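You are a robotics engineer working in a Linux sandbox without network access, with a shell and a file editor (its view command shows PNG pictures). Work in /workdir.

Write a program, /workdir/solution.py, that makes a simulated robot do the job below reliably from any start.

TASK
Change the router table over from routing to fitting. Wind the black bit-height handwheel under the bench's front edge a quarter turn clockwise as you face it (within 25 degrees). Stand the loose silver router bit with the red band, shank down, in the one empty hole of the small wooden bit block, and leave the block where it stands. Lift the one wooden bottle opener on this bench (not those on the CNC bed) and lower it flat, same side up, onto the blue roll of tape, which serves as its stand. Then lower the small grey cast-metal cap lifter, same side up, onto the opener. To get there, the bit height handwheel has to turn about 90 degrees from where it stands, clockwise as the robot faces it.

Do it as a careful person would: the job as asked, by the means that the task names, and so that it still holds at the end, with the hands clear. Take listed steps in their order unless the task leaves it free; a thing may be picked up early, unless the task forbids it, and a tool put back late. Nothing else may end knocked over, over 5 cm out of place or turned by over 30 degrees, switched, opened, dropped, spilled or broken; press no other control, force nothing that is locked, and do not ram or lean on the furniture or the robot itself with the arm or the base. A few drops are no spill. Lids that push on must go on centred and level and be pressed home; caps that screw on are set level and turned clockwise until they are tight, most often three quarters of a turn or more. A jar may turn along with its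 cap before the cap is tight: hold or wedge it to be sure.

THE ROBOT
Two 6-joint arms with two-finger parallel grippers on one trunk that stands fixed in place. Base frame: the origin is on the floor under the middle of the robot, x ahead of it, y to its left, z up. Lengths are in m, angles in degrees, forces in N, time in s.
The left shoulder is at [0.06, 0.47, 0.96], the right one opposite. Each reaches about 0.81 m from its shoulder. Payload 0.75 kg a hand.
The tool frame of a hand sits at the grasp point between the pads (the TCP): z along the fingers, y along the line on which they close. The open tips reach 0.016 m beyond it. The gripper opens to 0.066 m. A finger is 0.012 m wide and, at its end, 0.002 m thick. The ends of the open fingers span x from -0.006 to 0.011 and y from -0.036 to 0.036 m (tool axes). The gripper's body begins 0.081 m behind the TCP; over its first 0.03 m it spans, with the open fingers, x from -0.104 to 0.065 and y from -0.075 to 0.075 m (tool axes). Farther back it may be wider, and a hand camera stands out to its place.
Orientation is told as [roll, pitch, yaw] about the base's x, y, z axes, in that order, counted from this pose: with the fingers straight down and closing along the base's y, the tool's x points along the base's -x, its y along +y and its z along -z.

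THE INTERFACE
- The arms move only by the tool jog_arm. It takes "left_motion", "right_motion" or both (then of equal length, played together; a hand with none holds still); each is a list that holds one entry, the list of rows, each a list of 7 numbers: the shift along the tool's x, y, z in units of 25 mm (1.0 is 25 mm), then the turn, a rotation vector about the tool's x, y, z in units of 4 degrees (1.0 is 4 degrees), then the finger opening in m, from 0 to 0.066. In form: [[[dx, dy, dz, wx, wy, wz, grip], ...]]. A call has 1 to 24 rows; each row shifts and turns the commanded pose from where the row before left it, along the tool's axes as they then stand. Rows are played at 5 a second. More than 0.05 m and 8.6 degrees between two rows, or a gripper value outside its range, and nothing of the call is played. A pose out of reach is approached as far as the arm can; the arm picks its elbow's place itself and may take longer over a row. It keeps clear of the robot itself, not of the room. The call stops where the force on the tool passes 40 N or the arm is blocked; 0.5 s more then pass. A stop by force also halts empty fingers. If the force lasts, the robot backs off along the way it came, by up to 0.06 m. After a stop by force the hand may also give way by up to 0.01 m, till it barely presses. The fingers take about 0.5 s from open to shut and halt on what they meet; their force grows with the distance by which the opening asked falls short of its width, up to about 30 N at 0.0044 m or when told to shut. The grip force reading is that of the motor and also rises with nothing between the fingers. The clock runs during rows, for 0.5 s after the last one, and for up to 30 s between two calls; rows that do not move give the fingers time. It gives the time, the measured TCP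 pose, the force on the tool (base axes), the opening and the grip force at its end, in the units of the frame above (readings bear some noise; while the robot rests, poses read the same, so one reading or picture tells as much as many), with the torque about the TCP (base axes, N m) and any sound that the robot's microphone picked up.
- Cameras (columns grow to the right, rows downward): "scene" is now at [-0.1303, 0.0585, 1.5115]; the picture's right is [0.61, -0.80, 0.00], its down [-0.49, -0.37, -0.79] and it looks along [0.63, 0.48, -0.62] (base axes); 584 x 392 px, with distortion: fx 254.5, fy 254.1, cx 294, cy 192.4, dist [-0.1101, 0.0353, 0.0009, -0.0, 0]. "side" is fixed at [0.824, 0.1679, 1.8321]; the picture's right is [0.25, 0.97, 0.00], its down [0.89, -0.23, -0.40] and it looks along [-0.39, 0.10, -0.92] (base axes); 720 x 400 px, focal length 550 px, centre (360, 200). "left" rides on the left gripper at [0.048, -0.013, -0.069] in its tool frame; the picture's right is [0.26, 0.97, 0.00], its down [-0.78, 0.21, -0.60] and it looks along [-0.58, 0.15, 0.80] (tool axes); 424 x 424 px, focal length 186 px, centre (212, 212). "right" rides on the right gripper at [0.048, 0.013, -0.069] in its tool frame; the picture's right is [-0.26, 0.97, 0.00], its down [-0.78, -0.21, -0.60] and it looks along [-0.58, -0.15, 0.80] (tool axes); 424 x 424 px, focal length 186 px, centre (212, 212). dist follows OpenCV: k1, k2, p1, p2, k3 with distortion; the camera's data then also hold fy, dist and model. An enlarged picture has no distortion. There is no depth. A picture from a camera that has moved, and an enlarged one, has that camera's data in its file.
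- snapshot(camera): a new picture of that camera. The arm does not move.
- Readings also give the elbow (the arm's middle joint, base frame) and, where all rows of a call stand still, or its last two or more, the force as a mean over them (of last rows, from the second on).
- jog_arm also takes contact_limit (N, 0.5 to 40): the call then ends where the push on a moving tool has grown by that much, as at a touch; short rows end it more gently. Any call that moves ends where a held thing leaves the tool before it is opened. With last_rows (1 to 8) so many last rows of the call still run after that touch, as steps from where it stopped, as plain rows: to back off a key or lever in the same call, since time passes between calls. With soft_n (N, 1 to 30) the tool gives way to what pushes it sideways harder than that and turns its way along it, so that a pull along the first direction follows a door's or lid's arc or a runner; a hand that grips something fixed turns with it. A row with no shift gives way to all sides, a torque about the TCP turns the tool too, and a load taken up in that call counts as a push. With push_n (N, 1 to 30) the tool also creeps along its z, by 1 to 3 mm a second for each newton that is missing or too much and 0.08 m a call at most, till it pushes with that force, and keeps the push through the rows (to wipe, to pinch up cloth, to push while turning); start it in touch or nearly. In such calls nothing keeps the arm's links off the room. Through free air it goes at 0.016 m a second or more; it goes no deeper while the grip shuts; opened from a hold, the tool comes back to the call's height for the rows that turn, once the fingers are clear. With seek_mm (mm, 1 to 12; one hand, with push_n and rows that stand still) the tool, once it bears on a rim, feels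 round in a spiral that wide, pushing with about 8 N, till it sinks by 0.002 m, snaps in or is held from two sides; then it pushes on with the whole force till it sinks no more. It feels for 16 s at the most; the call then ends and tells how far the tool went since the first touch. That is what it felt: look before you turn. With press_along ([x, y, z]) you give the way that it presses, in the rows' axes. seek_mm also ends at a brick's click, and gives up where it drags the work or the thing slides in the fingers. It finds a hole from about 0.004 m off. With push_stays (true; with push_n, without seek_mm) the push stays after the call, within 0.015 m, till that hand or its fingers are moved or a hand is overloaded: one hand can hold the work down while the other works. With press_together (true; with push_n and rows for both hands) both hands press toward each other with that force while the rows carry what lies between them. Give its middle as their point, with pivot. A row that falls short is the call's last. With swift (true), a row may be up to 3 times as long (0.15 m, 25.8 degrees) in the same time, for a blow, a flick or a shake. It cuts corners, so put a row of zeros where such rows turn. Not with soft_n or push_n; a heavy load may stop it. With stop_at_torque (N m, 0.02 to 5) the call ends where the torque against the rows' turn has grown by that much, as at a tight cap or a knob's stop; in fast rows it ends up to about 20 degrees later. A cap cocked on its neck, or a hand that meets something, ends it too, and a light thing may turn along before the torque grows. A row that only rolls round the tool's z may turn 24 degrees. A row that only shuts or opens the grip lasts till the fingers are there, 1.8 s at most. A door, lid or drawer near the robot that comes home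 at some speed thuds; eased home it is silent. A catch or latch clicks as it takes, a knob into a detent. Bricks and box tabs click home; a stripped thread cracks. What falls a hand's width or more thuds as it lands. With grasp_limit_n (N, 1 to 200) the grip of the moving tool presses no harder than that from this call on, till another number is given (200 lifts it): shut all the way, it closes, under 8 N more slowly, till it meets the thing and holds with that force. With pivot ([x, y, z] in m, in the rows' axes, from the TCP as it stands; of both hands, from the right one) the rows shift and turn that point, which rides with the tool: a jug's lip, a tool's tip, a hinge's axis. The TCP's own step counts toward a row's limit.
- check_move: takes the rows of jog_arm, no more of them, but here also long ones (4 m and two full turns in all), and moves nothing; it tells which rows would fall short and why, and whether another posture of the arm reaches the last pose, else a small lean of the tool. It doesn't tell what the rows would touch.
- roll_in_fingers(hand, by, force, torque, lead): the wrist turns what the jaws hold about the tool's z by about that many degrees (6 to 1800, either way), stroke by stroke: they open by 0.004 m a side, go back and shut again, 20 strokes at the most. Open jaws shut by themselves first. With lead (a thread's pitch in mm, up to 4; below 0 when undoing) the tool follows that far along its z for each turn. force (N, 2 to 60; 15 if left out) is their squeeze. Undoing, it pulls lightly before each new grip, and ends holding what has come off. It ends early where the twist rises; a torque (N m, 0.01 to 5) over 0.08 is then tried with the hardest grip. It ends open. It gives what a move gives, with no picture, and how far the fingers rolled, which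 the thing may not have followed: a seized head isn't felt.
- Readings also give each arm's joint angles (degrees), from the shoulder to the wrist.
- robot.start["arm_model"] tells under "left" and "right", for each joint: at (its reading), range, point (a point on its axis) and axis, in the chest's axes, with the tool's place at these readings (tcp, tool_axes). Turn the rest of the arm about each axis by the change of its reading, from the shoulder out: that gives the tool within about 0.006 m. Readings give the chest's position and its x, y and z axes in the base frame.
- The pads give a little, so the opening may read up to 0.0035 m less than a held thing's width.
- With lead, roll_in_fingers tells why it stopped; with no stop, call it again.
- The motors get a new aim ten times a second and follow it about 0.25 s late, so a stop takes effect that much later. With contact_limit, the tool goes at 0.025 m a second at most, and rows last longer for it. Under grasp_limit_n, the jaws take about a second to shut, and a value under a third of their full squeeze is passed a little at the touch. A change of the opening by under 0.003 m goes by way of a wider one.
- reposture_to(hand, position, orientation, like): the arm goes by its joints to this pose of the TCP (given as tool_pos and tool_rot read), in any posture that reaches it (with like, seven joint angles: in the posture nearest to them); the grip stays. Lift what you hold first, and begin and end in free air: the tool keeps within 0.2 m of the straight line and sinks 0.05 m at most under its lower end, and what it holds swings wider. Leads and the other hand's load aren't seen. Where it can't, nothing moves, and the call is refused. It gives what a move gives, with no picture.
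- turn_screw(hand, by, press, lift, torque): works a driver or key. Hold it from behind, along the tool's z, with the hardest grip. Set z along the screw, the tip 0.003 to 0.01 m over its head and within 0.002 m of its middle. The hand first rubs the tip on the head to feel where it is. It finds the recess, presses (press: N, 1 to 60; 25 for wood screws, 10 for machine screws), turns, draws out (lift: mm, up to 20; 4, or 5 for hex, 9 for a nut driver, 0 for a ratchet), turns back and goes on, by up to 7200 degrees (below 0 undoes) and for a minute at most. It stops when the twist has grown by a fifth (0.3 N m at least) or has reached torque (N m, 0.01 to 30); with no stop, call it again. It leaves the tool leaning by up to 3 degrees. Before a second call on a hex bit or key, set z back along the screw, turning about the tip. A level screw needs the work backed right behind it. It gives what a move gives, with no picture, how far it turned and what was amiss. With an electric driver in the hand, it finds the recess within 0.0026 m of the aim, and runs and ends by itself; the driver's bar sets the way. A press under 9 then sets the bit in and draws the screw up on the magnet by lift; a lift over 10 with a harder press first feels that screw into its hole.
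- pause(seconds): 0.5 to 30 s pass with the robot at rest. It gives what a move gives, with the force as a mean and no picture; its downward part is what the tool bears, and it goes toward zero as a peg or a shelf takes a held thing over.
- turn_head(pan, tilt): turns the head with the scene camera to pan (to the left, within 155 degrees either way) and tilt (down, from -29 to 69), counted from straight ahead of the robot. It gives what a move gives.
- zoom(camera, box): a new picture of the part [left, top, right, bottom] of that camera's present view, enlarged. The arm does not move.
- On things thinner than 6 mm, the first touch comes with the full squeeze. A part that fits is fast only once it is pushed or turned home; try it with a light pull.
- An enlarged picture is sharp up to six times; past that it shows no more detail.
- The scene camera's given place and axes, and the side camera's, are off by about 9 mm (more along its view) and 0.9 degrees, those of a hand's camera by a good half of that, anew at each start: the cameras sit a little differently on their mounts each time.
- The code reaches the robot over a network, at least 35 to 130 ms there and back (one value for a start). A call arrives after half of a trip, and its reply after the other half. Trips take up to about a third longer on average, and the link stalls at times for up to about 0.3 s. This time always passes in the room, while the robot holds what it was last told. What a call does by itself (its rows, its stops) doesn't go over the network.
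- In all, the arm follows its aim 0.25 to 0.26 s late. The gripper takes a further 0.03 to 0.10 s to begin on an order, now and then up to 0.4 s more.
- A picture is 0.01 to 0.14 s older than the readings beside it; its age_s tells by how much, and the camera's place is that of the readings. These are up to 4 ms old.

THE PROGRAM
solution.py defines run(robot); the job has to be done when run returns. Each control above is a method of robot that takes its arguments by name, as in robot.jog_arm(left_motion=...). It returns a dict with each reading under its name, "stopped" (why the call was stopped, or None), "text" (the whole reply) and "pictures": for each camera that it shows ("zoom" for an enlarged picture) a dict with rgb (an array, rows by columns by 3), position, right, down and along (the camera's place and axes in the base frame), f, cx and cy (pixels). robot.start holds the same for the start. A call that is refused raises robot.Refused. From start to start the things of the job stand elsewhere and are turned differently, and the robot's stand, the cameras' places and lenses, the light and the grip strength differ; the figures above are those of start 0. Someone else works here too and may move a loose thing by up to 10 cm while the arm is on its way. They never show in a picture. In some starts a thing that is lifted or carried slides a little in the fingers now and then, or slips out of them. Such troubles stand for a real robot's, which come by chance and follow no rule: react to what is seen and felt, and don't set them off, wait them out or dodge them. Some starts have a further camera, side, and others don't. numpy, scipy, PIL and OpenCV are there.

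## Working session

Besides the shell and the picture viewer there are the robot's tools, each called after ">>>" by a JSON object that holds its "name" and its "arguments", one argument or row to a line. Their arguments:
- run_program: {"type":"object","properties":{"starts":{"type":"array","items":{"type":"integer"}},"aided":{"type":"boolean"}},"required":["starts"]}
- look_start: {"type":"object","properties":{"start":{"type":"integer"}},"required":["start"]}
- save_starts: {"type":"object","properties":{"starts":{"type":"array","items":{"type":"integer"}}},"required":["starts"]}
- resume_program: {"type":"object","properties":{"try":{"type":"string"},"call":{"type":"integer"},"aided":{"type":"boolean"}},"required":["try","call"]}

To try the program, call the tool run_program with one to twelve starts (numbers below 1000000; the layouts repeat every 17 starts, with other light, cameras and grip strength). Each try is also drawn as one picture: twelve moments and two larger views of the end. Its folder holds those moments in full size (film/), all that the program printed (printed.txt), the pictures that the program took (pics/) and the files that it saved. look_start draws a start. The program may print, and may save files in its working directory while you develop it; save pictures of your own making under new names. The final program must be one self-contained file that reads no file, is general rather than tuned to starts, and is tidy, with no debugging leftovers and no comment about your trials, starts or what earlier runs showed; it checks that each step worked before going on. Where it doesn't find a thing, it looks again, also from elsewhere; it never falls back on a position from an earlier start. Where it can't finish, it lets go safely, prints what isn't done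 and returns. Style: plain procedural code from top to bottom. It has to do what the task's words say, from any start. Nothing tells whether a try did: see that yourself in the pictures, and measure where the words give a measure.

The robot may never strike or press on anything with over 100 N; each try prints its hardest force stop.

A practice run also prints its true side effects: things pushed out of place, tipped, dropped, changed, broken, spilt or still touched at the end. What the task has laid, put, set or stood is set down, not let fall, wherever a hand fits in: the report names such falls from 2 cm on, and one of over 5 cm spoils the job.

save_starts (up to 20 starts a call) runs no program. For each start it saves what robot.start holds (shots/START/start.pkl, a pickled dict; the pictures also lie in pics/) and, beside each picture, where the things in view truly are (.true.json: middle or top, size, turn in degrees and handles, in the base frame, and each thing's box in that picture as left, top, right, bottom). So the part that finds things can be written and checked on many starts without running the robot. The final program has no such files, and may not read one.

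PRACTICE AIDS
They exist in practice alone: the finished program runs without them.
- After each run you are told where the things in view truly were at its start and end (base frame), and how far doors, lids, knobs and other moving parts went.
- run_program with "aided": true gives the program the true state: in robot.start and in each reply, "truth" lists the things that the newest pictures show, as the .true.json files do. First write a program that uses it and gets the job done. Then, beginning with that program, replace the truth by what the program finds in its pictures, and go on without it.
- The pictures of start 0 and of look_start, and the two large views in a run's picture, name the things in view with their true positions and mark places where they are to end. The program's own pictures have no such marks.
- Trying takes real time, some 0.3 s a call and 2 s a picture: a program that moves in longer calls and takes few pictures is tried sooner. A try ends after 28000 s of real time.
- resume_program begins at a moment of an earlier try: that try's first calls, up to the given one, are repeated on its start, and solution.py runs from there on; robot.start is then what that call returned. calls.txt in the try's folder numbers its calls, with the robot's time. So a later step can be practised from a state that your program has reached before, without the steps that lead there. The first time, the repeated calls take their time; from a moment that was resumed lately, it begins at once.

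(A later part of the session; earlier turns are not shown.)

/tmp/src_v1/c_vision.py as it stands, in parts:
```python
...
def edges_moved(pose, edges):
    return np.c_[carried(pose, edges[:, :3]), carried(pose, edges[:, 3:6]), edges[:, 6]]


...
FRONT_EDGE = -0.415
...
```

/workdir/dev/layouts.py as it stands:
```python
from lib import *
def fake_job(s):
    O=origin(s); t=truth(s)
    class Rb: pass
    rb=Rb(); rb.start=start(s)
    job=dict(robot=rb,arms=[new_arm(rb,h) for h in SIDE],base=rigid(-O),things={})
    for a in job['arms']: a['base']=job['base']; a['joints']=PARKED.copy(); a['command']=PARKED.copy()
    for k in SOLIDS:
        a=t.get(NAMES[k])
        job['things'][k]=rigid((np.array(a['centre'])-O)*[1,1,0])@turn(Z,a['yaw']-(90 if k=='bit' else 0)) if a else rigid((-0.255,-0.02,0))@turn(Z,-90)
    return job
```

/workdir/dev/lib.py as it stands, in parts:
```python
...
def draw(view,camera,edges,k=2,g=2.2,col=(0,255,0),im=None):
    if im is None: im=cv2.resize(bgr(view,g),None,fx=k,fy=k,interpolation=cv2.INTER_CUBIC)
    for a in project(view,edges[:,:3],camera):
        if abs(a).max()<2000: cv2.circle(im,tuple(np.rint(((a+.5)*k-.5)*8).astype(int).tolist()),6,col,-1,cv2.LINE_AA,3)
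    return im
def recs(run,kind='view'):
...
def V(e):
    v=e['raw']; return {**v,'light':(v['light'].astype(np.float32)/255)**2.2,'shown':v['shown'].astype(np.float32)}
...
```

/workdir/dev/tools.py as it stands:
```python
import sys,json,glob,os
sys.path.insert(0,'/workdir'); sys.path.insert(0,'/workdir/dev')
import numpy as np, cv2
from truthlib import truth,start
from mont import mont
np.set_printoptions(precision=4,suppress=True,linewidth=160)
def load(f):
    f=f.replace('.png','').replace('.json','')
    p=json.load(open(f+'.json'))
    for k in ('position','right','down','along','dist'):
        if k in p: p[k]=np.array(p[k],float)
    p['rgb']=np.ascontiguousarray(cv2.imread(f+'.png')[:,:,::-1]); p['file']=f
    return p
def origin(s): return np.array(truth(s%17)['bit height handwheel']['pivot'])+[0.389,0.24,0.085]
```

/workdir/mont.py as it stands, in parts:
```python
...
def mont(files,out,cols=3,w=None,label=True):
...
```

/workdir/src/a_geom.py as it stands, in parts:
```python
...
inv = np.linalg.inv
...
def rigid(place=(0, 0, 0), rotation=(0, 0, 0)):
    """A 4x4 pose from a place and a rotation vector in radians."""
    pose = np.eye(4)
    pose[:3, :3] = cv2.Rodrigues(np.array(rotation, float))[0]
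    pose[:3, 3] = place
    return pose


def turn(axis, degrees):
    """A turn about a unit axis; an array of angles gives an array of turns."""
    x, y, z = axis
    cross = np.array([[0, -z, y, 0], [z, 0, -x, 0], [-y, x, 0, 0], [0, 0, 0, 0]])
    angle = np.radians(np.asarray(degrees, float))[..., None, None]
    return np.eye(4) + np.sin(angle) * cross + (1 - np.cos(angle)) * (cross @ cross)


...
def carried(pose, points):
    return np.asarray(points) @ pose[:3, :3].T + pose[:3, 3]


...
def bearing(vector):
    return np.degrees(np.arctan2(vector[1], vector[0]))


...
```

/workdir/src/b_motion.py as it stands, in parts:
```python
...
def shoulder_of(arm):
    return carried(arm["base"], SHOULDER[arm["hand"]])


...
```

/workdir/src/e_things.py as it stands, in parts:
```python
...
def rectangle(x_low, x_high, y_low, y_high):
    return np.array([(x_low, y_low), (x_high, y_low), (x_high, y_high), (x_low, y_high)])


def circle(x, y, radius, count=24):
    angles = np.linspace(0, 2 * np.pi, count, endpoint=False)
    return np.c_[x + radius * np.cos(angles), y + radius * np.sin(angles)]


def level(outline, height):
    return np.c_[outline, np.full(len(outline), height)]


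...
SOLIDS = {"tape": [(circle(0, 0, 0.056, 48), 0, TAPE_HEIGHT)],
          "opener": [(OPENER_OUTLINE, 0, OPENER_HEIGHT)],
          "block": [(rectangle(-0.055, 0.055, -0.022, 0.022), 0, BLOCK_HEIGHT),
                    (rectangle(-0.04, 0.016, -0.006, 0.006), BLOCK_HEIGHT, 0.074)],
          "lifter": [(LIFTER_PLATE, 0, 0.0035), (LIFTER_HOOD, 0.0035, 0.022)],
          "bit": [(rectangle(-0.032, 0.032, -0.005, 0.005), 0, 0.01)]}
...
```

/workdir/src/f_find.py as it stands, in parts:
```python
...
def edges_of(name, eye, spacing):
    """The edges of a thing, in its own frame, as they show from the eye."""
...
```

>>> {"name": "run_program", "arguments": {
  "starts": [0,1,3,4,6,9,12,14],
  "aided": true
}}

```text
start 0: the program ran to its end; ended at 373 s after 188 calls; force stops 0; side effects: none; picture: runs/020_start0/film.png
truly, at the start (base frame, m): bit height handwheel middle [0.475, 0.04, 0.749], turned to -0.0 degrees (shut 0.0, open 360.0); straight bit middle [0.572, 0.342, 0.834], turned 90.0 degrees; fourth bit hole top [0.62, 0.224, 0.838], turned 0.0 degrees; rounded bottle opener middle [0.55, 0.61, 0.839], turned -90.0 degrees; masking tape middle [0.691, 0.545, 0.842], turned -90.0 degrees; cast cap lifter middle [0.583, 0.406, 0.841], turned 103.0 degrees; end mill middle [0.62, 0.296, 0.871], turned 0.0 degrees; v-groove bit middle [0.62, 0.272, 0.869], turned 0.0 degrees; ball-nose bit middle [0.62, 0.248, 0.871], turned 0.0 degrees; bit block middle [0.62, 0.26, 0.845], turned -90.0 degrees
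truly, at the end (base frame, m): bit height handwheel middle [0.475, 0.036, 0.745], turned to 85.8 degrees (shut 0.0, open 360.0); straight bit middle [0.549, 0.078, 0.834], turned 174.0 degrees; fourth bit hole top [0.62, 0.224, 0.838], turned 0.0 degrees; rounded bottle opener middle [0.55, 0.61, 0.839], turned -90.0 degrees; masking tape middle [0.691, 0.545, 0.842], turned -90.0 degrees; cast cap lifter middle [0.583, 0.406, 0.841], turned 103.0 degrees
truly, parts that move: bit height handwheel turns from 0 (shut) to 360 (open) degrees: -0 at the start, -0 to 85.8 on the way, 85.8 at the end; outfeed featherboard knob turns from 0 (shut) to 180 (open) degrees: 0 at the start, 0 to 0 on the way, 0 at the end; outfeed featherboard slides from 0 (shut) to 22 (open) mm: 0 at the start, 0 to 0 on the way, 0 at the end; router fence slides from 0 (shut) to 113 (open) mm: 0 at the start, 0 to 0 on the way, 0 at the end; guide bearing turns from 0 (shut) to 360 (open) degrees: 0 at the start, 0 to 0 on the way, 0 at the end; round-over bit turns from 0 (shut) to 360 (open) degrees: 0 at the start, 0 to 0 on the way, 0 at the end; infeed featherboard knob turns from 0 (shut) to 180 (open) degrees: 0 at the start, 0 to 0 on the way, 0 at the end; infeed featherboard slides from 0 (shut) to 22 (open) mm: 0 at the start, 0 to 0 on the way, 0 at the end
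Not done: standing the bit in the block; laying the opener on the tape; laying the cap lifter on the opener

start 1: the program ran to its end; ended at 356 s after 195 calls; force stops 0; side effects: none; picture: runs/020_start1/film.png
truly, at the start (base frame, m): bit height handwheel middle [0.475, -0.16, 0.749], turned to -0.0 degrees (shut 0.0, open 360.0); straight bit middle [0.572, 0.143, 0.834], turned 90.0 degrees; fourth bit hole top [0.62, 0.024, 0.838], turned 0.0 degrees; rounded bottle opener middle [0.55, 0.41, 0.839], turned -90.0 degrees; masking tape middle [0.691, 0.345, 0.842], turned -90.0 degrees; cast cap lifter middle [0.669, 0.175, 0.841], turned -30.0 degrees; ball-nose bit middle [0.62, 0.048, 0.871], turned 0.0 degrees; v-groove bit middle [0.62, 0.072, 0.869], turned 0.0 degrees; bit block middle [0.62, 0.06, 0.845], turned -90.0 degrees; end mill middle [0.62, 0.096, 0.871], turned 0.0 degrees
truly, at the end (base frame, m): bit height handwheel middle [0.475, -0.164, 0.745], turned to 87.4 degrees (shut 0.0, open 360.0); straight bit middle [0.501, -0.029, 0.834], turned 9.0 degrees; fourth bit hole top [0.62, 0.024, 0.838], turned 0.0 degrees; rounded bottle opener middle [0.55, 0.41, 0.839], turned -90.0 degrees; masking tape middle [0.691, 0.345, 0.842], turned -90.0 degrees; cast cap lifter middle [0.669, 0.175, 0.841], turned -30.0 degrees
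truly, parts that move: bit height handwheel turns from 0 (shut) to 360 (open) degrees: -0 at the start, -0 to 87.4 on the way, 87.4 at the end; router switch turns from 0 (shut) to 30 (open) degrees: -0 at the start, -0 to -0 on the way, -0 at the end; sander pad turns from 0 (shut) to 360 (open) degrees: -0 at the start, -0 to -0 on the way, -0 at the end; infeed featherboard knob turns from 0 (shut) to 180 (open) degrees: 0 at the start, 0 to 0 on the way, 0 at the end; infeed featherboard slides from 0 (shut) to 22 (open) mm: 0 at the start, 0 to 0 on the way, 0 at the end; round-over bit turns from 0 (shut) to 360 (open) degrees: 0 at the start, 0 to 0 on the way, 0 at the end; guide bearing turns from 0 (shut) to 360 (open) degrees: 0 at the start, 0 to 0 on the way, 0 at the end; outfeed featherboard knob turns from 0 (shut) to 180 (open) degrees: 0 at the start, 0 to 0 on the way, 0 at the end
Not done: standing the bit in the block; laying the opener on the tape; laying the cap lifter on the opener

start 3: the program ran to its end; ended at 515 s after 360 calls; force stops 0; side effects: none; picture: runs/020_start3/film.png
truly, at the start (base frame, m): bit height handwheel middle [0.325, -0.31, 0.749], turned to -0.0 degrees (shut 0.0, open 360.0); straight bit middle [0.422, -0.007, 0.834], turned 90.0 degrees; fourth bit hole top [0.47, -0.126, 0.838], turned 0.0 degrees; rounded bottle opener middle [0.4, 0.26, 0.839], turned -90.0 degrees; masking tape middle [0.56, 0.295, 0.842], turned 101.0 degrees; cast cap lifter middle [0.472, 0.062, 0.841], turned -110.0 degrees; v-groove bit middle [0.47, -0.078, 0.869], turned 0.0 degrees; ball-nose bit middle [0.47, -0.102, 0.871], turned 0.0 degrees; end mill middle [0.47, -0.054, 0.871], turned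 0.0 degrees; bit block middle [0.47, -0.09, 0.845], turned -90.0 degrees; round-over bit middle [0.725, -0.07, 0.826], turned to 0.0 degrees (shut 0.0, open 360.0)
truly, at the end (base frame, m): bit height handwheel middle [0.325, -0.314, 0.745], turned to 92.0 degrees (shut 0.0, open 360.0); straight bit middle [0.477, -0.266, 0.834], turned 42.0 degrees; fourth bit hole top [0.459, -0.144, 0.838], turned -6.0 degrees; rounded bottle opener middle [0.4, 0.26, 0.839], turned -90.0 degrees; masking tape middle [0.56, 0.295, 0.842], turned 101.0 degrees; cast cap lifter middle [0.472, 0.062, 0.841], turned -110.0 degrees
truly, parts that move: bit height handwheel turns from 0 (shut) to 360 (open) degrees: -0 at the start, -0 to 92 on the way, 92 at the end; round-over bit turns from 0 (shut) to 360 (open) degrees: 0 at the start, 0 to 0 on the way, 0 at the end; infeed featherboard knob turns from 0 (shut) to 180 (open) degrees: 0 at the start, 0 to 0 on the way, 0 at the end; infeed featherboard slides from 0 (shut) to 22 (open) mm: 0 at the start, 0 to 0 on the way, 0 at the end; router switch turns from 0 (shut) to 30 (open) degrees: -0 at the start, -0 to -0 on the way, -0 at the end; sander switch slides from 0 (shut) to 14 (open) mm: 0 at the start, 0 to 0 on the way, 0 at the end; router fence slides from 0 (shut) to 113 (open) mm: 0 at the start, 0 to 0 on the way, 0 at the end; outfeed featherboard knob turns from 0 (shut) to 180 (open) degrees: 0 at the start, 0 to 0 on the way, 0 at the end
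Not done: standing the bit in the block; laying the opener on the tape; laying the cap lifter on the opener

start 4: the program ran to its end; ended at 454 s after 270 calls; force stops 0; side effects: none; picture: runs/020_start4/film.png
truly, at the start (base frame, m): bit height handwheel middle [0.425, -0.21, 0.749], turned to -0.0 degrees (shut 0.0, open 360.0); straight bit middle [0.522, 0.093, 0.834], turned 90.0 degrees; fourth bit hole top [0.57, -0.026, 0.838], turned 0.0 degrees; rounded bottle opener middle [0.5, 0.36, 0.839], turned -90.0 degrees; masking tape middle [0.661, 0.271, 0.842], turned -92.0 degrees; cast cap lifter middle [0.628, 0.157, 0.841], turned 175.0 degrees; ball-nose bit middle [0.57, -0.002, 0.871], turned 0.0 degrees; v-groove bit middle [0.57, 0.022, 0.869], turned 0.0 degrees; end mill middle [0.57, 0.046, 0.871], turned 0.0 degrees; bit block middle [0.57, 0.01, 0.845], turned -90.0 degrees
truly, at the end (base frame, m): bit height handwheel middle [0.425, -0.214, 0.745], turned to 86.2 degrees (shut 0.0, open 360.0); straight bit middle [0.478, -0.077, 0.834], turned 24.0 degrees; fourth bit hole top [0.571, -0.04, 0.838], turned 0.0 degrees; rounded bottle opener middle [0.5, 0.36, 0.839], turned -90.0 degrees; masking tape middle [0.661, 0.271, 0.842], turned -92.0 degrees; cast cap lifter middle [0.628, 0.157, 0.841], turned 175.0 degrees
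truly, parts that move: bit height handwheel turns from 0 (shut) to 360 (open) degrees: -0 at the start, -0 to 86.2 on the way, 86.2 at the end; router switch turns from 0 (shut) to 30 (open) degrees: -0 at the start, -0 to -0 on the way, -0 at the end; infeed featherboard knob turns from 0 (shut) to 180 (open) degrees: 0 at the start, 0 to 0 on the way, 0 at the end; sander switch slides from 0 (shut) to 14 (open) mm: 0 at the start, 0 to 0 on the way, 0 at the end; infeed featherboard slides from 0 (shut) to 22 (open) mm: 0 at the start, 0 to 0 on the way, 0 at the end; round-over bit turns from 0 (shut) to 360 (open) degrees: 0 at the start, 0 to 0 on the way, 0 at the end; sander pad turns from 0 (shut) to 360 (open) degrees: -0 at the start, -0 to -0 on the way, -0 at the end; guide bearing turns from 0 (shut) to 360 (open) degrees: 0 at the start, 0 to 0 on the way, 0 at the end
Not done: standing the bit in the block; laying the opener on the tape; laying the cap lifter on the opener

start 6: the program ran to its end; ended at 501 s after 336 calls; force stops 0; side effects: none; picture: runs/020_start6/film.png
truly, at the start (base frame, m): bit height handwheel middle [0.325, -0.21, 0.749], turned to -0.0 degrees (shut 0.0, open 360.0); straight bit middle [0.422, 0.093, 0.834], turned 90.0 degrees; fourth bit hole top [0.47, -0.026, 0.838], turned 0.0 degrees; rounded bottle opener middle [0.4, 0.36, 0.839], turned -90.0 degrees; masking tape middle [0.541, 0.295, 0.842], turned -90.0 degrees; cast cap lifter middle [0.541, 0.154, 0.841], turned 29.0 degrees; v-groove bit middle [0.47, 0.022, 0.869], turned 0.0 degrees; ball-nose bit middle [0.47, -0.002, 0.871], turned 0.0 degrees; end mill middle [0.47, 0.046, 0.871], turned 0.0 degrees; bit block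 middle [0.47, 0.01, 0.845], turned -90.0 degrees
truly, at the end (base frame, m): bit height handwheel middle [0.325, -0.214, 0.745], turned to 89.8 degrees (shut 0.0, open 360.0); straight bit middle [0.396, -0.078, 0.834], turned 52.0 degrees; fourth bit hole top [0.47, -0.031, 0.838], turned -1.0 degrees; rounded bottle opener middle [0.4, 0.36, 0.839], turned -90.0 degrees; masking tape middle [0.541, 0.295, 0.842], turned -90.0 degrees; cast cap lifter middle [0.541, 0.154, 0.841], turned 29.0 degrees
truly, parts that move: bit height handwheel turns from 0 (shut) to 360 (open) degrees: -0 at the start, -0 to 89.8 on the way, 89.8 at the end; infeed featherboard knob turns from 0 (shut) to 180 (open) degrees: 0 at the start, 0 to 0 on the way, 0 at the end; router switch turns from 0 (shut) to 30 (open) degrees: -0 at the start, -0 to -0 on the way, -0 at the end; infeed featherboard slides from 0 (shut) to 22 (open) mm: 0 at the start, 0 to 0 on the way, 0 at the end; round-over bit turns from 0 (shut) to 360 (open) degrees: 0 at the start, 0 to 0 on the way, 0 at the end; sander switch slides from 0 (shut) to 14 (open) mm: 0 at the start, 0 to 0 on the way, 0 at the end; infeed fence knob turns from 0 (shut) to 180 (open) degrees: 0 at the start, 0 to 0 on the way, 0 at the end; guide bearing turns from 0 (shut) to 360 (open) degrees: 0 at the start, 0 to 0 on the way, 0 at the end
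Not done: standing the bit in the block; laying the opener on the tape; laying the cap lifter on the opener

start 9: the program ran to its end; ended at 357 s after 228 calls; force stops 0; side effects: none; picture: runs/020_start9/film.png
truly, at the start (base frame, m): bit height handwheel middle [0.525, -0.81, 0.749], turned to -0.0 degrees (shut 0.0, open 360.0); straight bit middle [0.622, -0.508, 0.834], turned 90.0 degrees; fourth bit hole top [0.67, -0.626, 0.838], turned 0.0 degrees; rounded bottle opener middle [0.671, -0.15, 0.839], turned 2.0 degrees; masking tape middle [0.62, -0.303, 0.842], turned 6.0 degrees; cast cap lifter middle [0.734, -0.433, 0.841], turned 103.0 degrees; end mill middle [0.67, -0.554, 0.871], turned 0.0 degrees; v-groove bit middle [0.67, -0.578, 0.869], turned 0.0 degrees
truly, at the end (base frame, m): bit height handwheel middle [0.525, -0.814, 0.745], turned to 88.0 degrees (shut 0.0, open 360.0); straight bit middle [0.599, -0.552, 0.834], turned 172.0 degrees; fourth bit hole top [0.664, -0.626, 0.838], turned -3.0 degrees; rounded bottle opener middle [0.671, -0.15, 0.839], turned 2.0 degrees; masking tape middle [0.62, -0.303, 0.842], turned 6.0 degrees; cast cap lifter middle [0.734, -0.433, 0.841], turned 103.0 degrees
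truly, parts that move: bit height handwheel turns from 0 (shut) to 360 (open) degrees: -0 at the start, -0 to 88 on the way, 88 at the end; round-over bit turns from 0 (shut) to 360 (open) degrees: 0 at the start, 0 to 0 on the way, 0 at the end; outfeed featherboard knob turns from 0 (shut) to 180 (open) degrees: 0 at the start, 0 to 0 on the way, 0 at the end; outfeed featherboard slides from 0 (shut) to 22 (open) mm: 0 at the start, 0 to 0 on the way, 0 at the end; router fence slides from 0 (shut) to 113 (open) mm: 0 at the start, 0 to 0 on the way, 0 at the end; infeed featherboard knob turns from 0 (shut) to 180 (open) degrees: 0 at the start, 0 to 0 on the way, 0 at the end; infeed featherboard slides from 0 (shut) to 22 (open) mm: 0 at the start, 0 to 0 on the way, 0 at the end; guide bearing turns from 0 (shut) to 360 (open) degrees: 0 at the start, 0 to 0 on the way, 0 at the end
Not done: standing the bit in the block; laying the opener on the tape; laying the cap lifter on the opener

start 12: the program ran to its end; ended at 257 s after 170 calls; force stops 0; side effects: none; picture: runs/020_start12/film.png
truly, at the start (base frame, m): bit height handwheel middle [0.425, -0.31, 0.749], turned to -0.0 degrees (shut 0.0, open 360.0); straight bit middle [0.522, -0.007, 0.834], turned 90.0 degrees; fourth bit hole top [0.57, -0.126, 0.838], turned 0.0 degrees; rounded bottle opener middle [0.5, 0.26, 0.839], turned -90.0 degrees; masking tape middle [0.641, 0.195, 0.842], turned -90.0 degrees; cast cap lifter middle [0.613, 0.052, 0.841], turned -3.0 degrees; v-groove bit middle [0.57, -0.078, 0.869], turned 0.0 degrees; ball-nose bit middle [0.57, -0.102, 0.871], turned 0.0 degrees; end mill middle [0.57, -0.054, 0.871], turned 0.0 degrees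; bit block middle [0.57, -0.09, 0.845], turned -90.0 degrees
truly, at the end (base frame, m): bit height handwheel middle [0.425, -0.314, 0.745], turned to 92.3 degrees (shut 0.0, open 360.0); straight bit middle [0.565, -0.127, 0.87], turned 85.0 degrees; fourth bit hole top [0.566, -0.127, 0.838], turned -2.0 degrees; rounded bottle opener middle [0.622, 0.197, 0.864], turned -10.0 degrees; masking tape middle [0.641, 0.195, 0.842], turned -90.0 degrees; cast cap lifter middle [0.696, 0.098, 0.841], turned 0.0 degrees
truly, parts that move: bit height handwheel turns from 0 (shut) to 360 (open) degrees: -0 at the start, -0 to 92.3 on the way, 92.3 at the end; infeed featherboard knob turns from 0 (shut) to 180 (open) degrees: 0 at the start, 0 to 0 on the way, 0 at the end; round-over bit turns from 0 (shut) to 360 (open) degrees: 0 at the start, 0 to 0 on the way, 0 at the end; infeed featherboard slides from 0 (shut) to 22 (open) mm: 0 at the start, 0 to 0 on the way, 0 at the end; router switch turns from 0 (shut) to 30 (open) degrees: -0 at the start, -0 to -0 on the way, -0 at the end; sander switch slides from 0 (shut) to 14 (open) mm: 0 at the start, 0 to 0 on the way, 0 at the end; router fence slides from 0 (shut) to 113 (open) mm: 0 at the start, 0 to 0 on the way, 0 at the end; outfeed featherboard knob turns from 0 (shut) to 180 (open) degrees: 0 at the start, 0 to 0 on the way, 0 at the end
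Not done: laying the cap lifter on the opener

start 14: the program ran to its end; ended at 701 s after 515 calls; force stops 0; side effects: none; picture: runs/020_start14/film.png
truly, at the start (base frame, m): bit height handwheel middle [0.375, -0.26, 0.749], turned to -0.0 degrees (shut 0.0, open 360.0); straight bit middle [0.472, 0.043, 0.834], turned 90.0 degrees; fourth bit hole top [0.52, -0.076, 0.838], turned 0.0 degrees; rounded bottle opener middle [0.442, 0.338, 0.839], turned -89.0 degrees; masking tape middle [0.591, 0.245, 0.842], turned -90.0 degrees; cast cap lifter middle [0.586, 0.096, 0.841], turned 69.0 degrees; v-groove bit middle [0.52, -0.028, 0.869], turned 0.0 degrees; ball-nose bit middle [0.52, -0.052, 0.871], turned 0.0 degrees; end mill middle [0.52, -0.004, 0.871], turned 0.0 degrees; bit block middle [0.52, -0.04, 0.845], turned -90.0 degrees
truly, at the end (base frame, m): bit height handwheel middle [0.375, -0.264, 0.745], turned to 89.8 degrees (shut 0.0, open 360.0); straight bit middle [0.529, -0.219, 0.834], turned 24.0 degrees; fourth bit hole top [0.504, -0.097, 0.838], turned -8.0 degrees; rounded bottle opener middle [0.442, 0.338, 0.839], turned -89.0 degrees; masking tape middle [0.591, 0.245, 0.842], turned -90.0 degrees; cast cap lifter middle [0.586, 0.096, 0.841], turned 69.0 degrees
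truly, parts that move: bit height handwheel turns from 0 (shut) to 360 (open) degrees: -0 at the start, -0 to 89.8 on the way, 89.8 at the end; infeed featherboard knob turns from 0 (shut) to 180 (open) degrees: 0 at the start, 0 to 0 on the way, 0 at the end; infeed featherboard slides from 0 (shut) to 22 (open) mm: 0 at the start, 0 to 0 on the way, 0 at the end; round-over bit turns from 0 (shut) to 360 (open) degrees: 0 at the start, 0 to 0 on the way, 0 at the end; router switch turns from 0 (shut) to 30 (open) degrees: -0 at the start, -0 to -0 on the way, -0 at the end; sander switch slides from 0 (shut) to 14 (open) mm: 0 at the start, 0 to 0 on the way, 0 at the end; router fence slides from 0 (shut) to 113 (open) mm: 0 at the start, 0 to 0 on the way, 0 at the end; outfeed featherboard knob turns from 0 (shut) to 180 (open) degrees: 0 at the start, 0 to 0 on the way, 0 at the end
Not done: standing the bit in the block; laying the opener on the tape; laying the cap lifter on the opener
```

```bash
cd /workdir && cat > dev/t.py <<'E'
from layouts import *
ims=[]
for s in range(17):
    j=fake_job(s); im=np.full((330,640,3),255,np.uint8)
    P=lambda p: np.rint(np.c_[(1.1-p[:,1])*350,(0.02-p[:,0])*350]).astype(np.int32)
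    cv2.polylines(im,[P(rectangle(FRONT_EDGE,0.5,-1,1))],True,(150,150,150))
    for k,v in j['things'].items():
        for o,_,t in SOLIDS[k]: cv2.polylines(im,[P(carried(v,level(o,t)))],True,(200,0,0) if k=='tape' else (0,0,0))
    for a in j['arms']:
        c=tuple(P(shoulder_of(a)[None])[0].tolist()); cv2.circle(im,c,4,(0,0,255),-1); cv2.circle(im,c,int(.58*350),(180,180,255))
    o=j['things']['opener']; cv2.putText(im,'%d %s %d'%(s,o[:2,3].round(3),bearing(o[:2,0])),(5,20),0,0.6,(0,0,255)); 
    if s in (0,4,8,9,11,13,10,2,14): ims.append(im)
mont(ims,'v/a.png',3,640)
E
python3 dev/t.py
```

```text
(no output)
```

View /workdir/v/a.png

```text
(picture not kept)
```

```bash
cd /workdir && for s in 0 12 3; do echo "== $s"; grep -E "TIP|match b|seated|gripped" runs/020_start$s/log.txt | sed -n '4,48p' | sed -E 's/([0-9]\.[0-9]{2})[0-9]+/\1/g; s/ +/ /g' | cut -c1-130; done
```

```text
== 0
 50 96.5 gripped bit 0.00 30.3
 53 98.5 match bit 0.8 1.0 [-0.10 0.39 -0.32] [-0.21 1.09 0.23]
 57 106.1 match bit 0.95 1.0 [ 0.08 -0.50 1.43] [1.19 0.17 0.11]
 64 116.6 match block 0.69 1.0 [0.07 0.05 0. ] [ 0. 0. -0.07]
 72 131.7 gripped bit 0.00 29.9
 75 133.8 match bit 0.98 1.0 [-0.02 -1.98 -1.91] [-3.26 -0.02 0.76]
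 80 146.0 match bit 1.0 1.0 [ 0.35 -0.42 -1.29] [ 0.64 -0.60 0.02]
 80 146.0 match block 0.57 1.0 [-0.05 -0.48 0.23] [-0.01 0.01 0.19]
 80 146.0 TIP [-4.62 -0.61 58.01 ] [ 0.86 -0.39] [-0.04 -0.07 0.11 0.18 0.07 -0.15]
 83 151.9 match bit 0.82 1.0 [0.00 0.37 0.10 ] [-0.06 -0.17 -0.01]
 83 151.9 match block 0.54 1.0 [ 0.09 0.02 -0.23] [ 0.05 -0.05 0.07]
 88 164.7 match bit 1.0 1.0 [-0.27 0.81 -3.16] [ 6.45 0.01 -0.57]
 95 182.9 match block 0.94 1.0 [-0.09 -0.07 0. ] [0. 0. 0.13]
 96 182.9 seated 0.0
 98 182.9 match block 0.94 1.0 [ 0.01 -0.00 0. ] [ 0. 0. -0.05]
 106 200.3 gripped bit 0.00 30.1
 109 202.4 match bit 0.97 1.0 [-0.98 -2.44 -2.45] [-3.56 -0.16 0.28]
 114 214.6 match bit 0.99 1.0 [ 0.14 -0.30 -0.18] [ 0.58 -0.19 0.01]
 114 214.6 match block 0.46 1.0 [ 0.71 -0.23 0.05 ] [-0.00 -0.02 -0.08]
 118 226.2 match bit 0.97 1.0 [-0.02 0.22 0.69] [ 0.86 0.06 -0.14]
 125 244.0 match block 0.93 1.0 [-0.01 0.00 0. ] [0. 0. 0.01]
 126 244.0 seated 0.0
 128 244.0 match block 0.94 1.0 [0.00 0.00 0. ] [ 0. 0. -0.00]
 139 267.3 gripped bit 0.00 30.0
 142 269.4 match bit 0.97 1.0 [ 0.21 -1.85 -2.56] [-3.36 0.16 0.90]
 147 281.7 match bit 0.99 1.0 [ 0.22 -1.37 -0.04] [-1.24 -0.40 -0.01 ]
 147 281.7 match block 0.39 1.0 [ 0.09 -0.13 0.01] [-0.00 0.00 0.12]
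 151 293.3 match bit 0.97 1.0 [-0.00 0.10 0.44] [ 0.33 -0.03 -0.15]
 158 311.5 match block 0.93 1.0 [ 0.01 -0.01 0. ] [0. 0. 0.01]
 159 311.5 seated 0.0
 161 311.5 match block 0.92 1.0 [-0.01 0.01 0. ] [ 0. 0. -0.00]
 169 329.6 gripped bit 0.00 30.0
 172 331.7 match bit 0.96 1.0 [-0.69 -1.28 0.87] [-1.47 -0.02 0.37]
 176 343.1 match bit 1.0 1.0 [ 0.42 -3.70 -0.79] [ 0.23 -0.41 -0.01]
 176 343.1 match block 0.22 1.0 [ 0.44 -0.04 0.02 ] [-0.00 -0.00 -0.16]
 180 354.7 match bit 0.83 1.0 [0.31 1.09 3.60] [ 3.64 0.03 -0.42]
 187 372.9 match block 0.94 1.0 [ 0.01 -0.02 0. ] [ 0. 0. -0.02]
 188 372.9 seated 0.0
== 12
 52 95.2 gripped bit 0.00 27.8
 55 97.2 match bit 0.9 0.0 [1.70 0.78 0.56] [-0.06 2.00 0.82]
 59 104.7 match bit 0.95 0.0 [ 1.23 -1.74 0.43] [1.82 0.54 0.61]
 65 113.1 match block 0.93 1.0 [0.01 0.00 0. ] [ 0. 0. -0.03]
 77 138.0 gripped bit 0.00 28.0
 80 140.1 match bit 0.98 1.0 [-0.53 0.15 -0.95] [ 3.77 0.90 -0.96]
 84 150.1 match bit 0.97 1.0 [-0.81 -1.64 0.65] [ 1.34 -1.09 0.00]
 84 150.1 match block 0.79 1.0 [0.05 0.24 0.24] [ 0.04 -0.04 -0.07]
 84 150.1 TIP [ 0.43 -2.05 58.02] [ 1.13 -1.01] [-0.08 0.35 -0.38 -0.00 0.23 -0.04]
 87 155.9 match bit 0.98 1.0 [-0.12 -0.26 0.13] [ 0.21 -0.33 0.03]
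 87 155.9 match block 0.94 1.0 [ 0.22 0.12 -0.27] [-0.09 0.06 0.18]
 87 155.9 TIP [-0.13 -2.35 2.04] [ 0.07 -0.31 ] [-0.14 0.35 -0.48 0.04 0.37 -0.05]
 90 158.6 match bit 0.99 1.0 [ 0.06 0.09 -0.04] [-0.11 -0.00 -0.00]
 90 158.6 match block 0.91 1.0 [ 0.13 -0.03 -0.09] [ 0.01 -0.09 0.00]
 90 158.6 TIP [-1.61 -0.10 -0.04] [ 0.34 -0.15] [-0.14 0.35 -0.48 0.04 0.37 -0.05]
 93 161.1 match bit 0.99 1.0 [-0.12 -0.17 0.10] [ 0.21 -0.22 0.03]
 93 161.1 match block 0.93 1.0 [-0.02 -0.05 -0.05] [-0.01 0.02 0.05]
 93 161.1 TIP [-0.22 -1.05 0.06] [ 0.23 -0.12] [-0.12 0.18 -0.55 -0.29 0.41 0.32 ]
 96 163.5 match bit 0.97 1.0 [-0.02 -0.06 0.01] [0.07 0.03 0.02]
 96 163.5 match block 0.92 1.0 [-0.03 -0.00 0.09] [-0.01 0.03 -0.06]
 96 163.5 TIP [-0.63 -1.48 2.06] [0.08 0.14] [-0.15 0.11 -0.59 -0.42 0.46 0.47 ]
 99 166.1 match bit 0.97 1.0 [-0.05 -0.13 0.06] [ 0.07 -0.08 0.01]
 99 166.1 match block 0.93 1.0 [ 0.01 -0.23 -0.08] [ 0.00 -0.00 0.05]
 99 166.1 TIP [-1.05 -0.74 0.12] [ 0.52 -0.21] [-0.15 0.11 -0.59 -0.42 0.46 0.47 ]
 102 168.6 match bit 0.98 1.0 [ 0.03 0.06 -0.01] [ 0.01 -0.04 0.02]
 102 168.6 match block 0.93 1.0 [-0.10 -0.02 -0.00] [-0.02 -0.01 -0.07 ]
 102 168.6 TIP [-0.25 -1.38 3.27] [-0.03 0.03] [-0.16 0.11 -0.62 -0.42 0.46 0.51]
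 105 171.3 match bit 1.0 1.0 [ 0.11 0.20 -0.45] [-2.24 1.40 0.00]
 105 171.3 match block 0.95 1.0 [0.16 0.21 0.09] [ 0.04 -0.01 0.05]
 105 171.3 TIP [ 1.06 -0.71 -0.51] [-2.03 1.16] [-0.16 0.11 -0.62 -0.42 0.46 0.51]
 108 174.2 match bit 0.98 1.0 [-0.03 -0.07 0.35] [ 1.90 -1.19 0.04]
 108 174.2 match block 0.95 1.0 [-0.07 -0.50 -0.27] [-0.05 -0.04 0.03]
 108 174.2 TIP [-1.81 0.01 4.79] [ 2.00 -1.39] [-0.13 0.08 -0.51 -0.41 0.35 0.63]
 111 177.0 match bit 0.99 1.0 [-0.07 -0.09 0.08] [ 0.29 -0.21 0.01]
 111 177.0 match block 0.94 1.0 [0.04 0.11 0.05] [0.01 0.02 0.00]
 111 177.0 TIP [-0.86 -1.40 0.10] [ 0.67 -0.10] [-0.13 0.08 -0.51 -0.41 0.35 0.63]
 114 179.5 match bit 0.99 1.0 [-0.00 -0.03 0.00] [-0.00 0.08 0.04]
 114 179.5 match block 0.91 1.0 [-0.08 -0.13 0.10] [ 0.03 0.02 -0.08]
 114 179.5 TIP [ 0.22 -1.76 3.05] [0.06 0.25] [-0.09 0.09 -0.61 -0.54 0.29 0.76]
 117 182.1 match bit 0.92 1.0 [-0.32 -0.53 0.85] [ 3.76 -2.44 0.01 ]
 117 182.1 match block 0.95 1.0 [-0.15 0.23 0.06] [ 0.02 0.02 -0.19]
 117 182.1 TIP [-1.22 0.33 -1.75 ] [ 3.65 -2.31] [-0.09 0.09 -0.61 -0.54 0.29 0.76]
 120 185.4 match bit 0.82 1.0 [ 0.13 0.19 -0.49] [-2.21 1.52 -0.02]
 120 185.4 match block 0.94 1.0 [-1.69 -1.27 -0.06] [-0.03 -0.04 -1.38]
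 120 185.4 TIP [ 0.19 -0.39 -9.28] [-2.35 1.75] [-0.09 0.09 -0.61 -0.54 0.29 0.76]
== 3
 49 84.8 gripped bit 0.00 33.1
 52 86.8 match bit 0.87 0.0 [-0.23 -0.47 0.38] [-0.17 1.90 0.26]
 56 93.3 match bit 0.87 0.0 [ 1.01 -2.23 -0.76 ] [0.59 0.33 0.80]
 62 101.6 match block 0.95 1.0 [ 0.01 -0.01 0. ] [ 0. 0. -0.01]
 71 118.6 gripped bit 0.00 33.1
 74 120.5 match bit 0.97 1.0 [-0.13 1.11 -1.08] [ 2.30 2.42 -0.89]
 78 130.7 match bit 0.97 1.0 [ 0.03 -0.43 0.14] [ 0.63 0.30 -0.03]
 78 130.7 match block 0.97 1.0 [ 0.03 0.31 -0.13] [ 0.01 -0.01 -0.12]
 78 130.7 TIP [ 2.57 1.54 56.20] [-0.19 0.55] [ 0.09 -0.26 0.56 0.04 -0.20 0.04 ]
 81 136.2 match bit 0.94 1.0 [ 0.22 -1.09 0.4 ] [ 0.96 0.07 -0.06 ]
 81 136.2 match block 0.99 1.0 [ 0.01 0.26 -0.01] [0.05 0.05 0.01]
 81 136.2 TIP [ 0.32 -0.45 3.06] [ 0.28 -0.11] [-0.00 -0.31 0.71 0.31 -0.19 -0.16 ]
 84 138.6 match bit 0.97 1.0 [-0.16 0.06 -0.10] [-0.52 0.06 -0.02]
 84 138.6 match block 0.99 1.0 [ 0.08 0.09 -0.05] [-0.00 0.06 0.00]
 84 138.6 TIP [-0.80 -0.88 -0.14] [-0.39 -0.02] [-0.00 -0.31 0.71 0.31 -0.19 -0.16 ]
 87 140.9 match bit 0.92 1.0 [ 0.12 -0.40 0.15] [ 0.33 0.12 -0.01]
 87 140.9 match block 0.99 1.0 [0.00 0.36 0.04 ] [-0.00 -0.04 0.04 ]
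 87 140.9 TIP [-0.12 0.69 3.60] [ 0.10 -0.46] [-0.06 -0.11 0.45 0.34 0.18 -0.03]
 90 143.3 match bit 0.92 0.0 [-0.23 1.37 4.62 ] [ 0.72 -0.13 0.03]
 94 154.2 match bit 0.97 1.0 [-0.90 0.28 -2.17] [ 1.70 1.72 -0.31]
 101 170.1 match block 0.96 1.0 [-0.35 -0.38 0. ] [ 0. 0. -0.34]
 102 170.1 seated 0.0
 104 170.1 match block 0.94 1.0 [-0.00 0.00 0. ] [0. 0. 0.02]
 113 186.8 gripped bit 0.00 33.4
 116 188.7 match bit 0.98 1.0 [-0.22 0.63 -0.53] [ 2.61 2.81 -0.34]
 120 198.9 match bit 0.95 1.0 [ 0.00 -0.57 0.12] [ 0.33 0.33 -0.00]
 120 198.9 match block 0.94 1.0 [ 0.37 0.52 -0.12] [ 0.05 -0.09 -0.02]
 120 198.9 TIP [ 1.96 -1.77 56.34] [-0.52 0.92] [-0.05 -0.14 0.43 0.26 -0.08 0.03]
 123 204.3 match bit 0.97 1.0 [ 0.05 -0.40 0.20] [ 0.67 0.03 -0.00]
 123 204.3 match block 0.97 1.0 [-0.11 0.08 0.10] [-0.01 0.14 -0.06 ]
 123 204.3 TIP [-0.34 0.36 1.57] [0.17 0.00] [-0.10 -0.21 0.46 0.32 0.09 -0.20]
 126 206.6 match bit 0.95 1.0 [-0.03 0.02 0.98 ] [ 6.68 0.89 -0.07]
 126 206.6 match block 0.99 1.0 [-0.11 0.14 -0.04 ] [-0.10 -0.00 -0.10]
 126 206.6 TIP [-3.79 -1.10 -2.98] [6.39 0.94] [-0.10 -0.21 0.46 0.32 0.09 -0.20]
 129 210.5 match bit 0.97 1.0 [ 0.38 -1.88 -0.07] [-4.83 -0.55 0.04]
 129 210.5 match block 0.95 1.0 [-0.27 -1.04 -0.01] [ 0.04 -0.02 -0.07]
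 129 210.5 TIP [2.82 0.67 3.75] [-4.97 -0.70 ] [-0.13 -0.19 0.39 0.29 0.18 -0.16]
 132 213.9 match bit 0.97 1.0 [-0.27 1.22 -0.48] [-1.11 -0.34 0.08]
 132 213.9 match block 0.98 1.0 [-0.00 0.21 -0.08] [ 0.05 0.00 -0.02]
 132 213.9 TIP [-0.92 -1.32 1.24 ] [-1.70 -0.21] [-0.24 -0.24 0.41 0.51 0.23 -0.37]
 135 216.4 match bit 0.91 1.0 [ 0.13 -0.54 0.20] [ 0.42 0.29 -0.02]
 135 216.4 match block 0.97 1.0 [0.11 0.22 0.04] [-0.00 0.03 0.03]
 135 216.4 TIP [-1.84 0.80 0.16] [ 0.62 -0.17] [-0.24 -0.24 0.41 0.51 0.23 -0.37]
 138 218.7 match bit 0.93 1.0 [ 0.09 -0.41 0.17] [ 0.46 0.06 -0.03]
 138 218.7 match block 0.99 1.0 [ 0.10 0.12 -0.03 ] [ 0.01 -0.00 -0.04]
```

```bash
cd /workdir && for s in 1 9 4; do echo "== $s"; grep -E "TIP|match b" runs/020_start$s/log.txt | sed -n '5,16p' | sed -E 's/([0-9]\.[0-9]{2})[0-9]+/\1/g; s/ +/ /g' | cut -c1-90; done; echo; tail -32 runs/020_start12/log.txt | sed -E 's/([0-9]\.[0-9]{3})[0-9]+/\1/g; s/ +/ /g' | cut -c1-200 | grep -v "match" | head -12; cat > dev/t.py <<'E'
from lib import *
ims=[]
for s,calls in ((0,(80,83,114,176)),(1,range(84,100)),(9,range(76,88))):
  n=0
  for e in recs('020_start%d'%s):
    if e['tag']=='load bit' and e['call'] in calls and e['pose'][2,0]>0.9 and n<(4 if s==0 else 2):
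        v=V(e); n+=1; B=rigid((-0.255,-0.02,0))@turn(Z,-90)
        ims.append(draw(v,v['pose'],edges_moved(B,edges_of('block',carried(inv(B),v['pose'][:3,3]),0.002)),k=1))
mont(ims,'v/a.png',4,424)
E
python3 dev/t.py
```

```text
== 1
 68 108.5 match bit 0.87 0.0 [-0.96 -0.88 -0.25] [0.96 0.62 0.36 ]
 74 115.9 match block 0.28 0.0 [-2.46 -7.44 0. ] [ 0. 0. -2.51]
 78 125.7 match block 0.98 1.0 [-0.00 0.00 0. ] [ 0. 0. -0.01]
 89 144.3 match bit 1.0 1.0 [-0.59 1.16 -0.08] [0.19 0.01 0.73]
 93 154.2 match bit 0.9 1.0 [ 0.22 0.43 -0.28] [-0.29 0.59 -0.00]
 93 154.2 match block 0.52 1.0 [ 0.28 -0.60 -0.07] [-0.00 0.00 0.05 ]
 97 164.3 match bit 0.85 1.0 [ 0.16 -0.06 0.31] [-0.28 -0.18 -0.08]
 104 180.8 match block 0.98 1.0 [0.01 0.00 0. ] [ 0. 0. -0.00]
 107 180.8 match block 0.98 1.0 [-0.01 0.00 0. ] [0. 0. 0.00]
 119 201.5 match bit 0.99 1.0 [0.26 1.27 0.54] [1.15 0.34 0.31]
 123 211.9 match bit 0.93 1.0 [-0.01 0.11 -0.1 ] [-0.03 0.55 0.01]
 123 211.9 match block 0.25 0.96 [1.22 0.18 0.11] [ 0.01 -0.03 0.31]
== 9
 58 92.4 match bit 0.99 1.0 [ 0.00 -0.06 -0.05] [-0.07 0.02 -0.09]
 64 100.8 match block 0.51 0.61 [-0.63 -0.03 0. ] [ 0. 0. -0.75]
 67 108.5 match block 0.98 1.0 [-0.00 0.00 0. ] [ 0. 0. -0.01]
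 79 128.0 match bit 1.0 1.0 [ 0.40 -1.08 -0.60] [-0.67 0.04 0.08]
 83 135.5 match bit 0.94 1.0 [-0.26 -0.16 0.14] [ 0.26 0.10 -0.01]
 83 135.5 match block 0.57 1.0 [ 0.36 -0.23 0.00] [-0.00 0.01 -0.17]
 83 135.5 TIP [ -6.02 -13.14 60.95] [-0.56 0.66] [-0.02 -0.18 0.09 -0.07 0.03 0.07]
 87 142.2 match bit 1.0 1.0 [-0.37 -0.24 0.25] [ 0.41 -0.46 -0.03 ]
 87 142.2 match block 0.94 1.0 [-0.76 -0.49 0.55] [0.00 0.18 0.27]
 87 142.2 TIP [-0.54 -2.99 -0.05] [-0.00 -0.16] [-0.06 -0.05 -0.37 0.14 0.24 0.30 ]
 90 144.6 match bit 1.0 1.0 [ 0.01 0.00 -0.02] [-0.00 0.12 -0.07]
 90 144.6 match block 0.89 1.0 [0.09 0.05 0.07] [-0.02 -0.03 -0.07]
== 4
 42 69.8 match block 0.98 1.0 [-0.15 -0.00 0. ] [ 0. 0. -0.00]
 61 104.9 match bit 0.97 0.0 [ 2.32 -0.11 -0.13] [0.02 0.07 0.34]
 64 110.7 match bit 0.93 0.0 [ 0.10 -1.20 0.22] [0.84 0.48 0.44]
 70 119.1 match block 0.21 0.0 [-11.30 -6.46 0. ] [ 0. 0. -2.47]
 74 129.8 match block 0.98 1.0 [0.00 0.00 0. ] [ 0. 0. -0.00]
 85 148.4 match bit 0.99 1.0 [-1.15 0.74 -0.04 ] [ 0.59 0.20 -0.15]
 89 158.3 match bit 0.97 1.0 [-0.49 -0.69 0.33] [ 0.51 -0.09 -0.03]
 89 158.3 match block 0.87 1.0 [0.47 1.37 0.10] [ 0.00 0.00 -0.02]
 89 158.3 TIP [ 3.59 0.95 61.07] [ 0.28 -0.30 ] [0. 0. 0. 0. 0. 0.]
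 92 164.2 match bit 1.0 1.0 [ 0.00 -0.01 0.00] [ 0.10 0.14 -0.02]
 92 164.2 match block 0.93 1.0 [-0.10 -0.21 -0.01] [ 0.04 0.08 -0.03]
 92 164.2 TIP [ 0.73 -0.05 3.19] [-0.20 0.02] [-0.04 0.07 -0.10 0.15 0.03 -0.07]

 149 231.6 lifted opener 0.05 0.852
 153 238.9 look left 54 0.980 [-1.138 -0.830 -0.240] [-0.005 -0.021 -0.238]
 155 241.4 move left [-0.298 0.284 0.051] miss [-0.252 -0.022 -0.183] [0. 0. 0.]
 156 243.7 move left [-0.298 0.284 0.041] miss [1.421 0.327 2.561] [0. 0. 0.]
 158 247.3 move left [-0.298 0.284 0.069] miss [ 0.097 -0.779 -1.108] [0. 0. 0.]
 159 247.3 things {'tape': (-0.183, 0.264, 0.0, -1), 'opener': (-0.202, 0.266, 0.025, -10), 'block': (-0.258, -0.021, 0.0, -92), 'lifter': (-0.211, 0.121, 0.0, -3)} missing []
 166 255.4 candidate lifter 0.384 [-0.13 0.167] 0
 166 255.4 candidate lifter 0.366 [-0.08 -0.115] -96
 166 255.4 candidate lifter 0.341 [-0.082 -0.115 ] 12
 166 255.4 candidate lifter 0.341 [-0.132 0.16 ] 168
 166 255.4 candidate lifter 0.318 [-0.13 0.165] -108
 166 255.4 candidate lifter 0.315 [-0.135 0.162] 144
```

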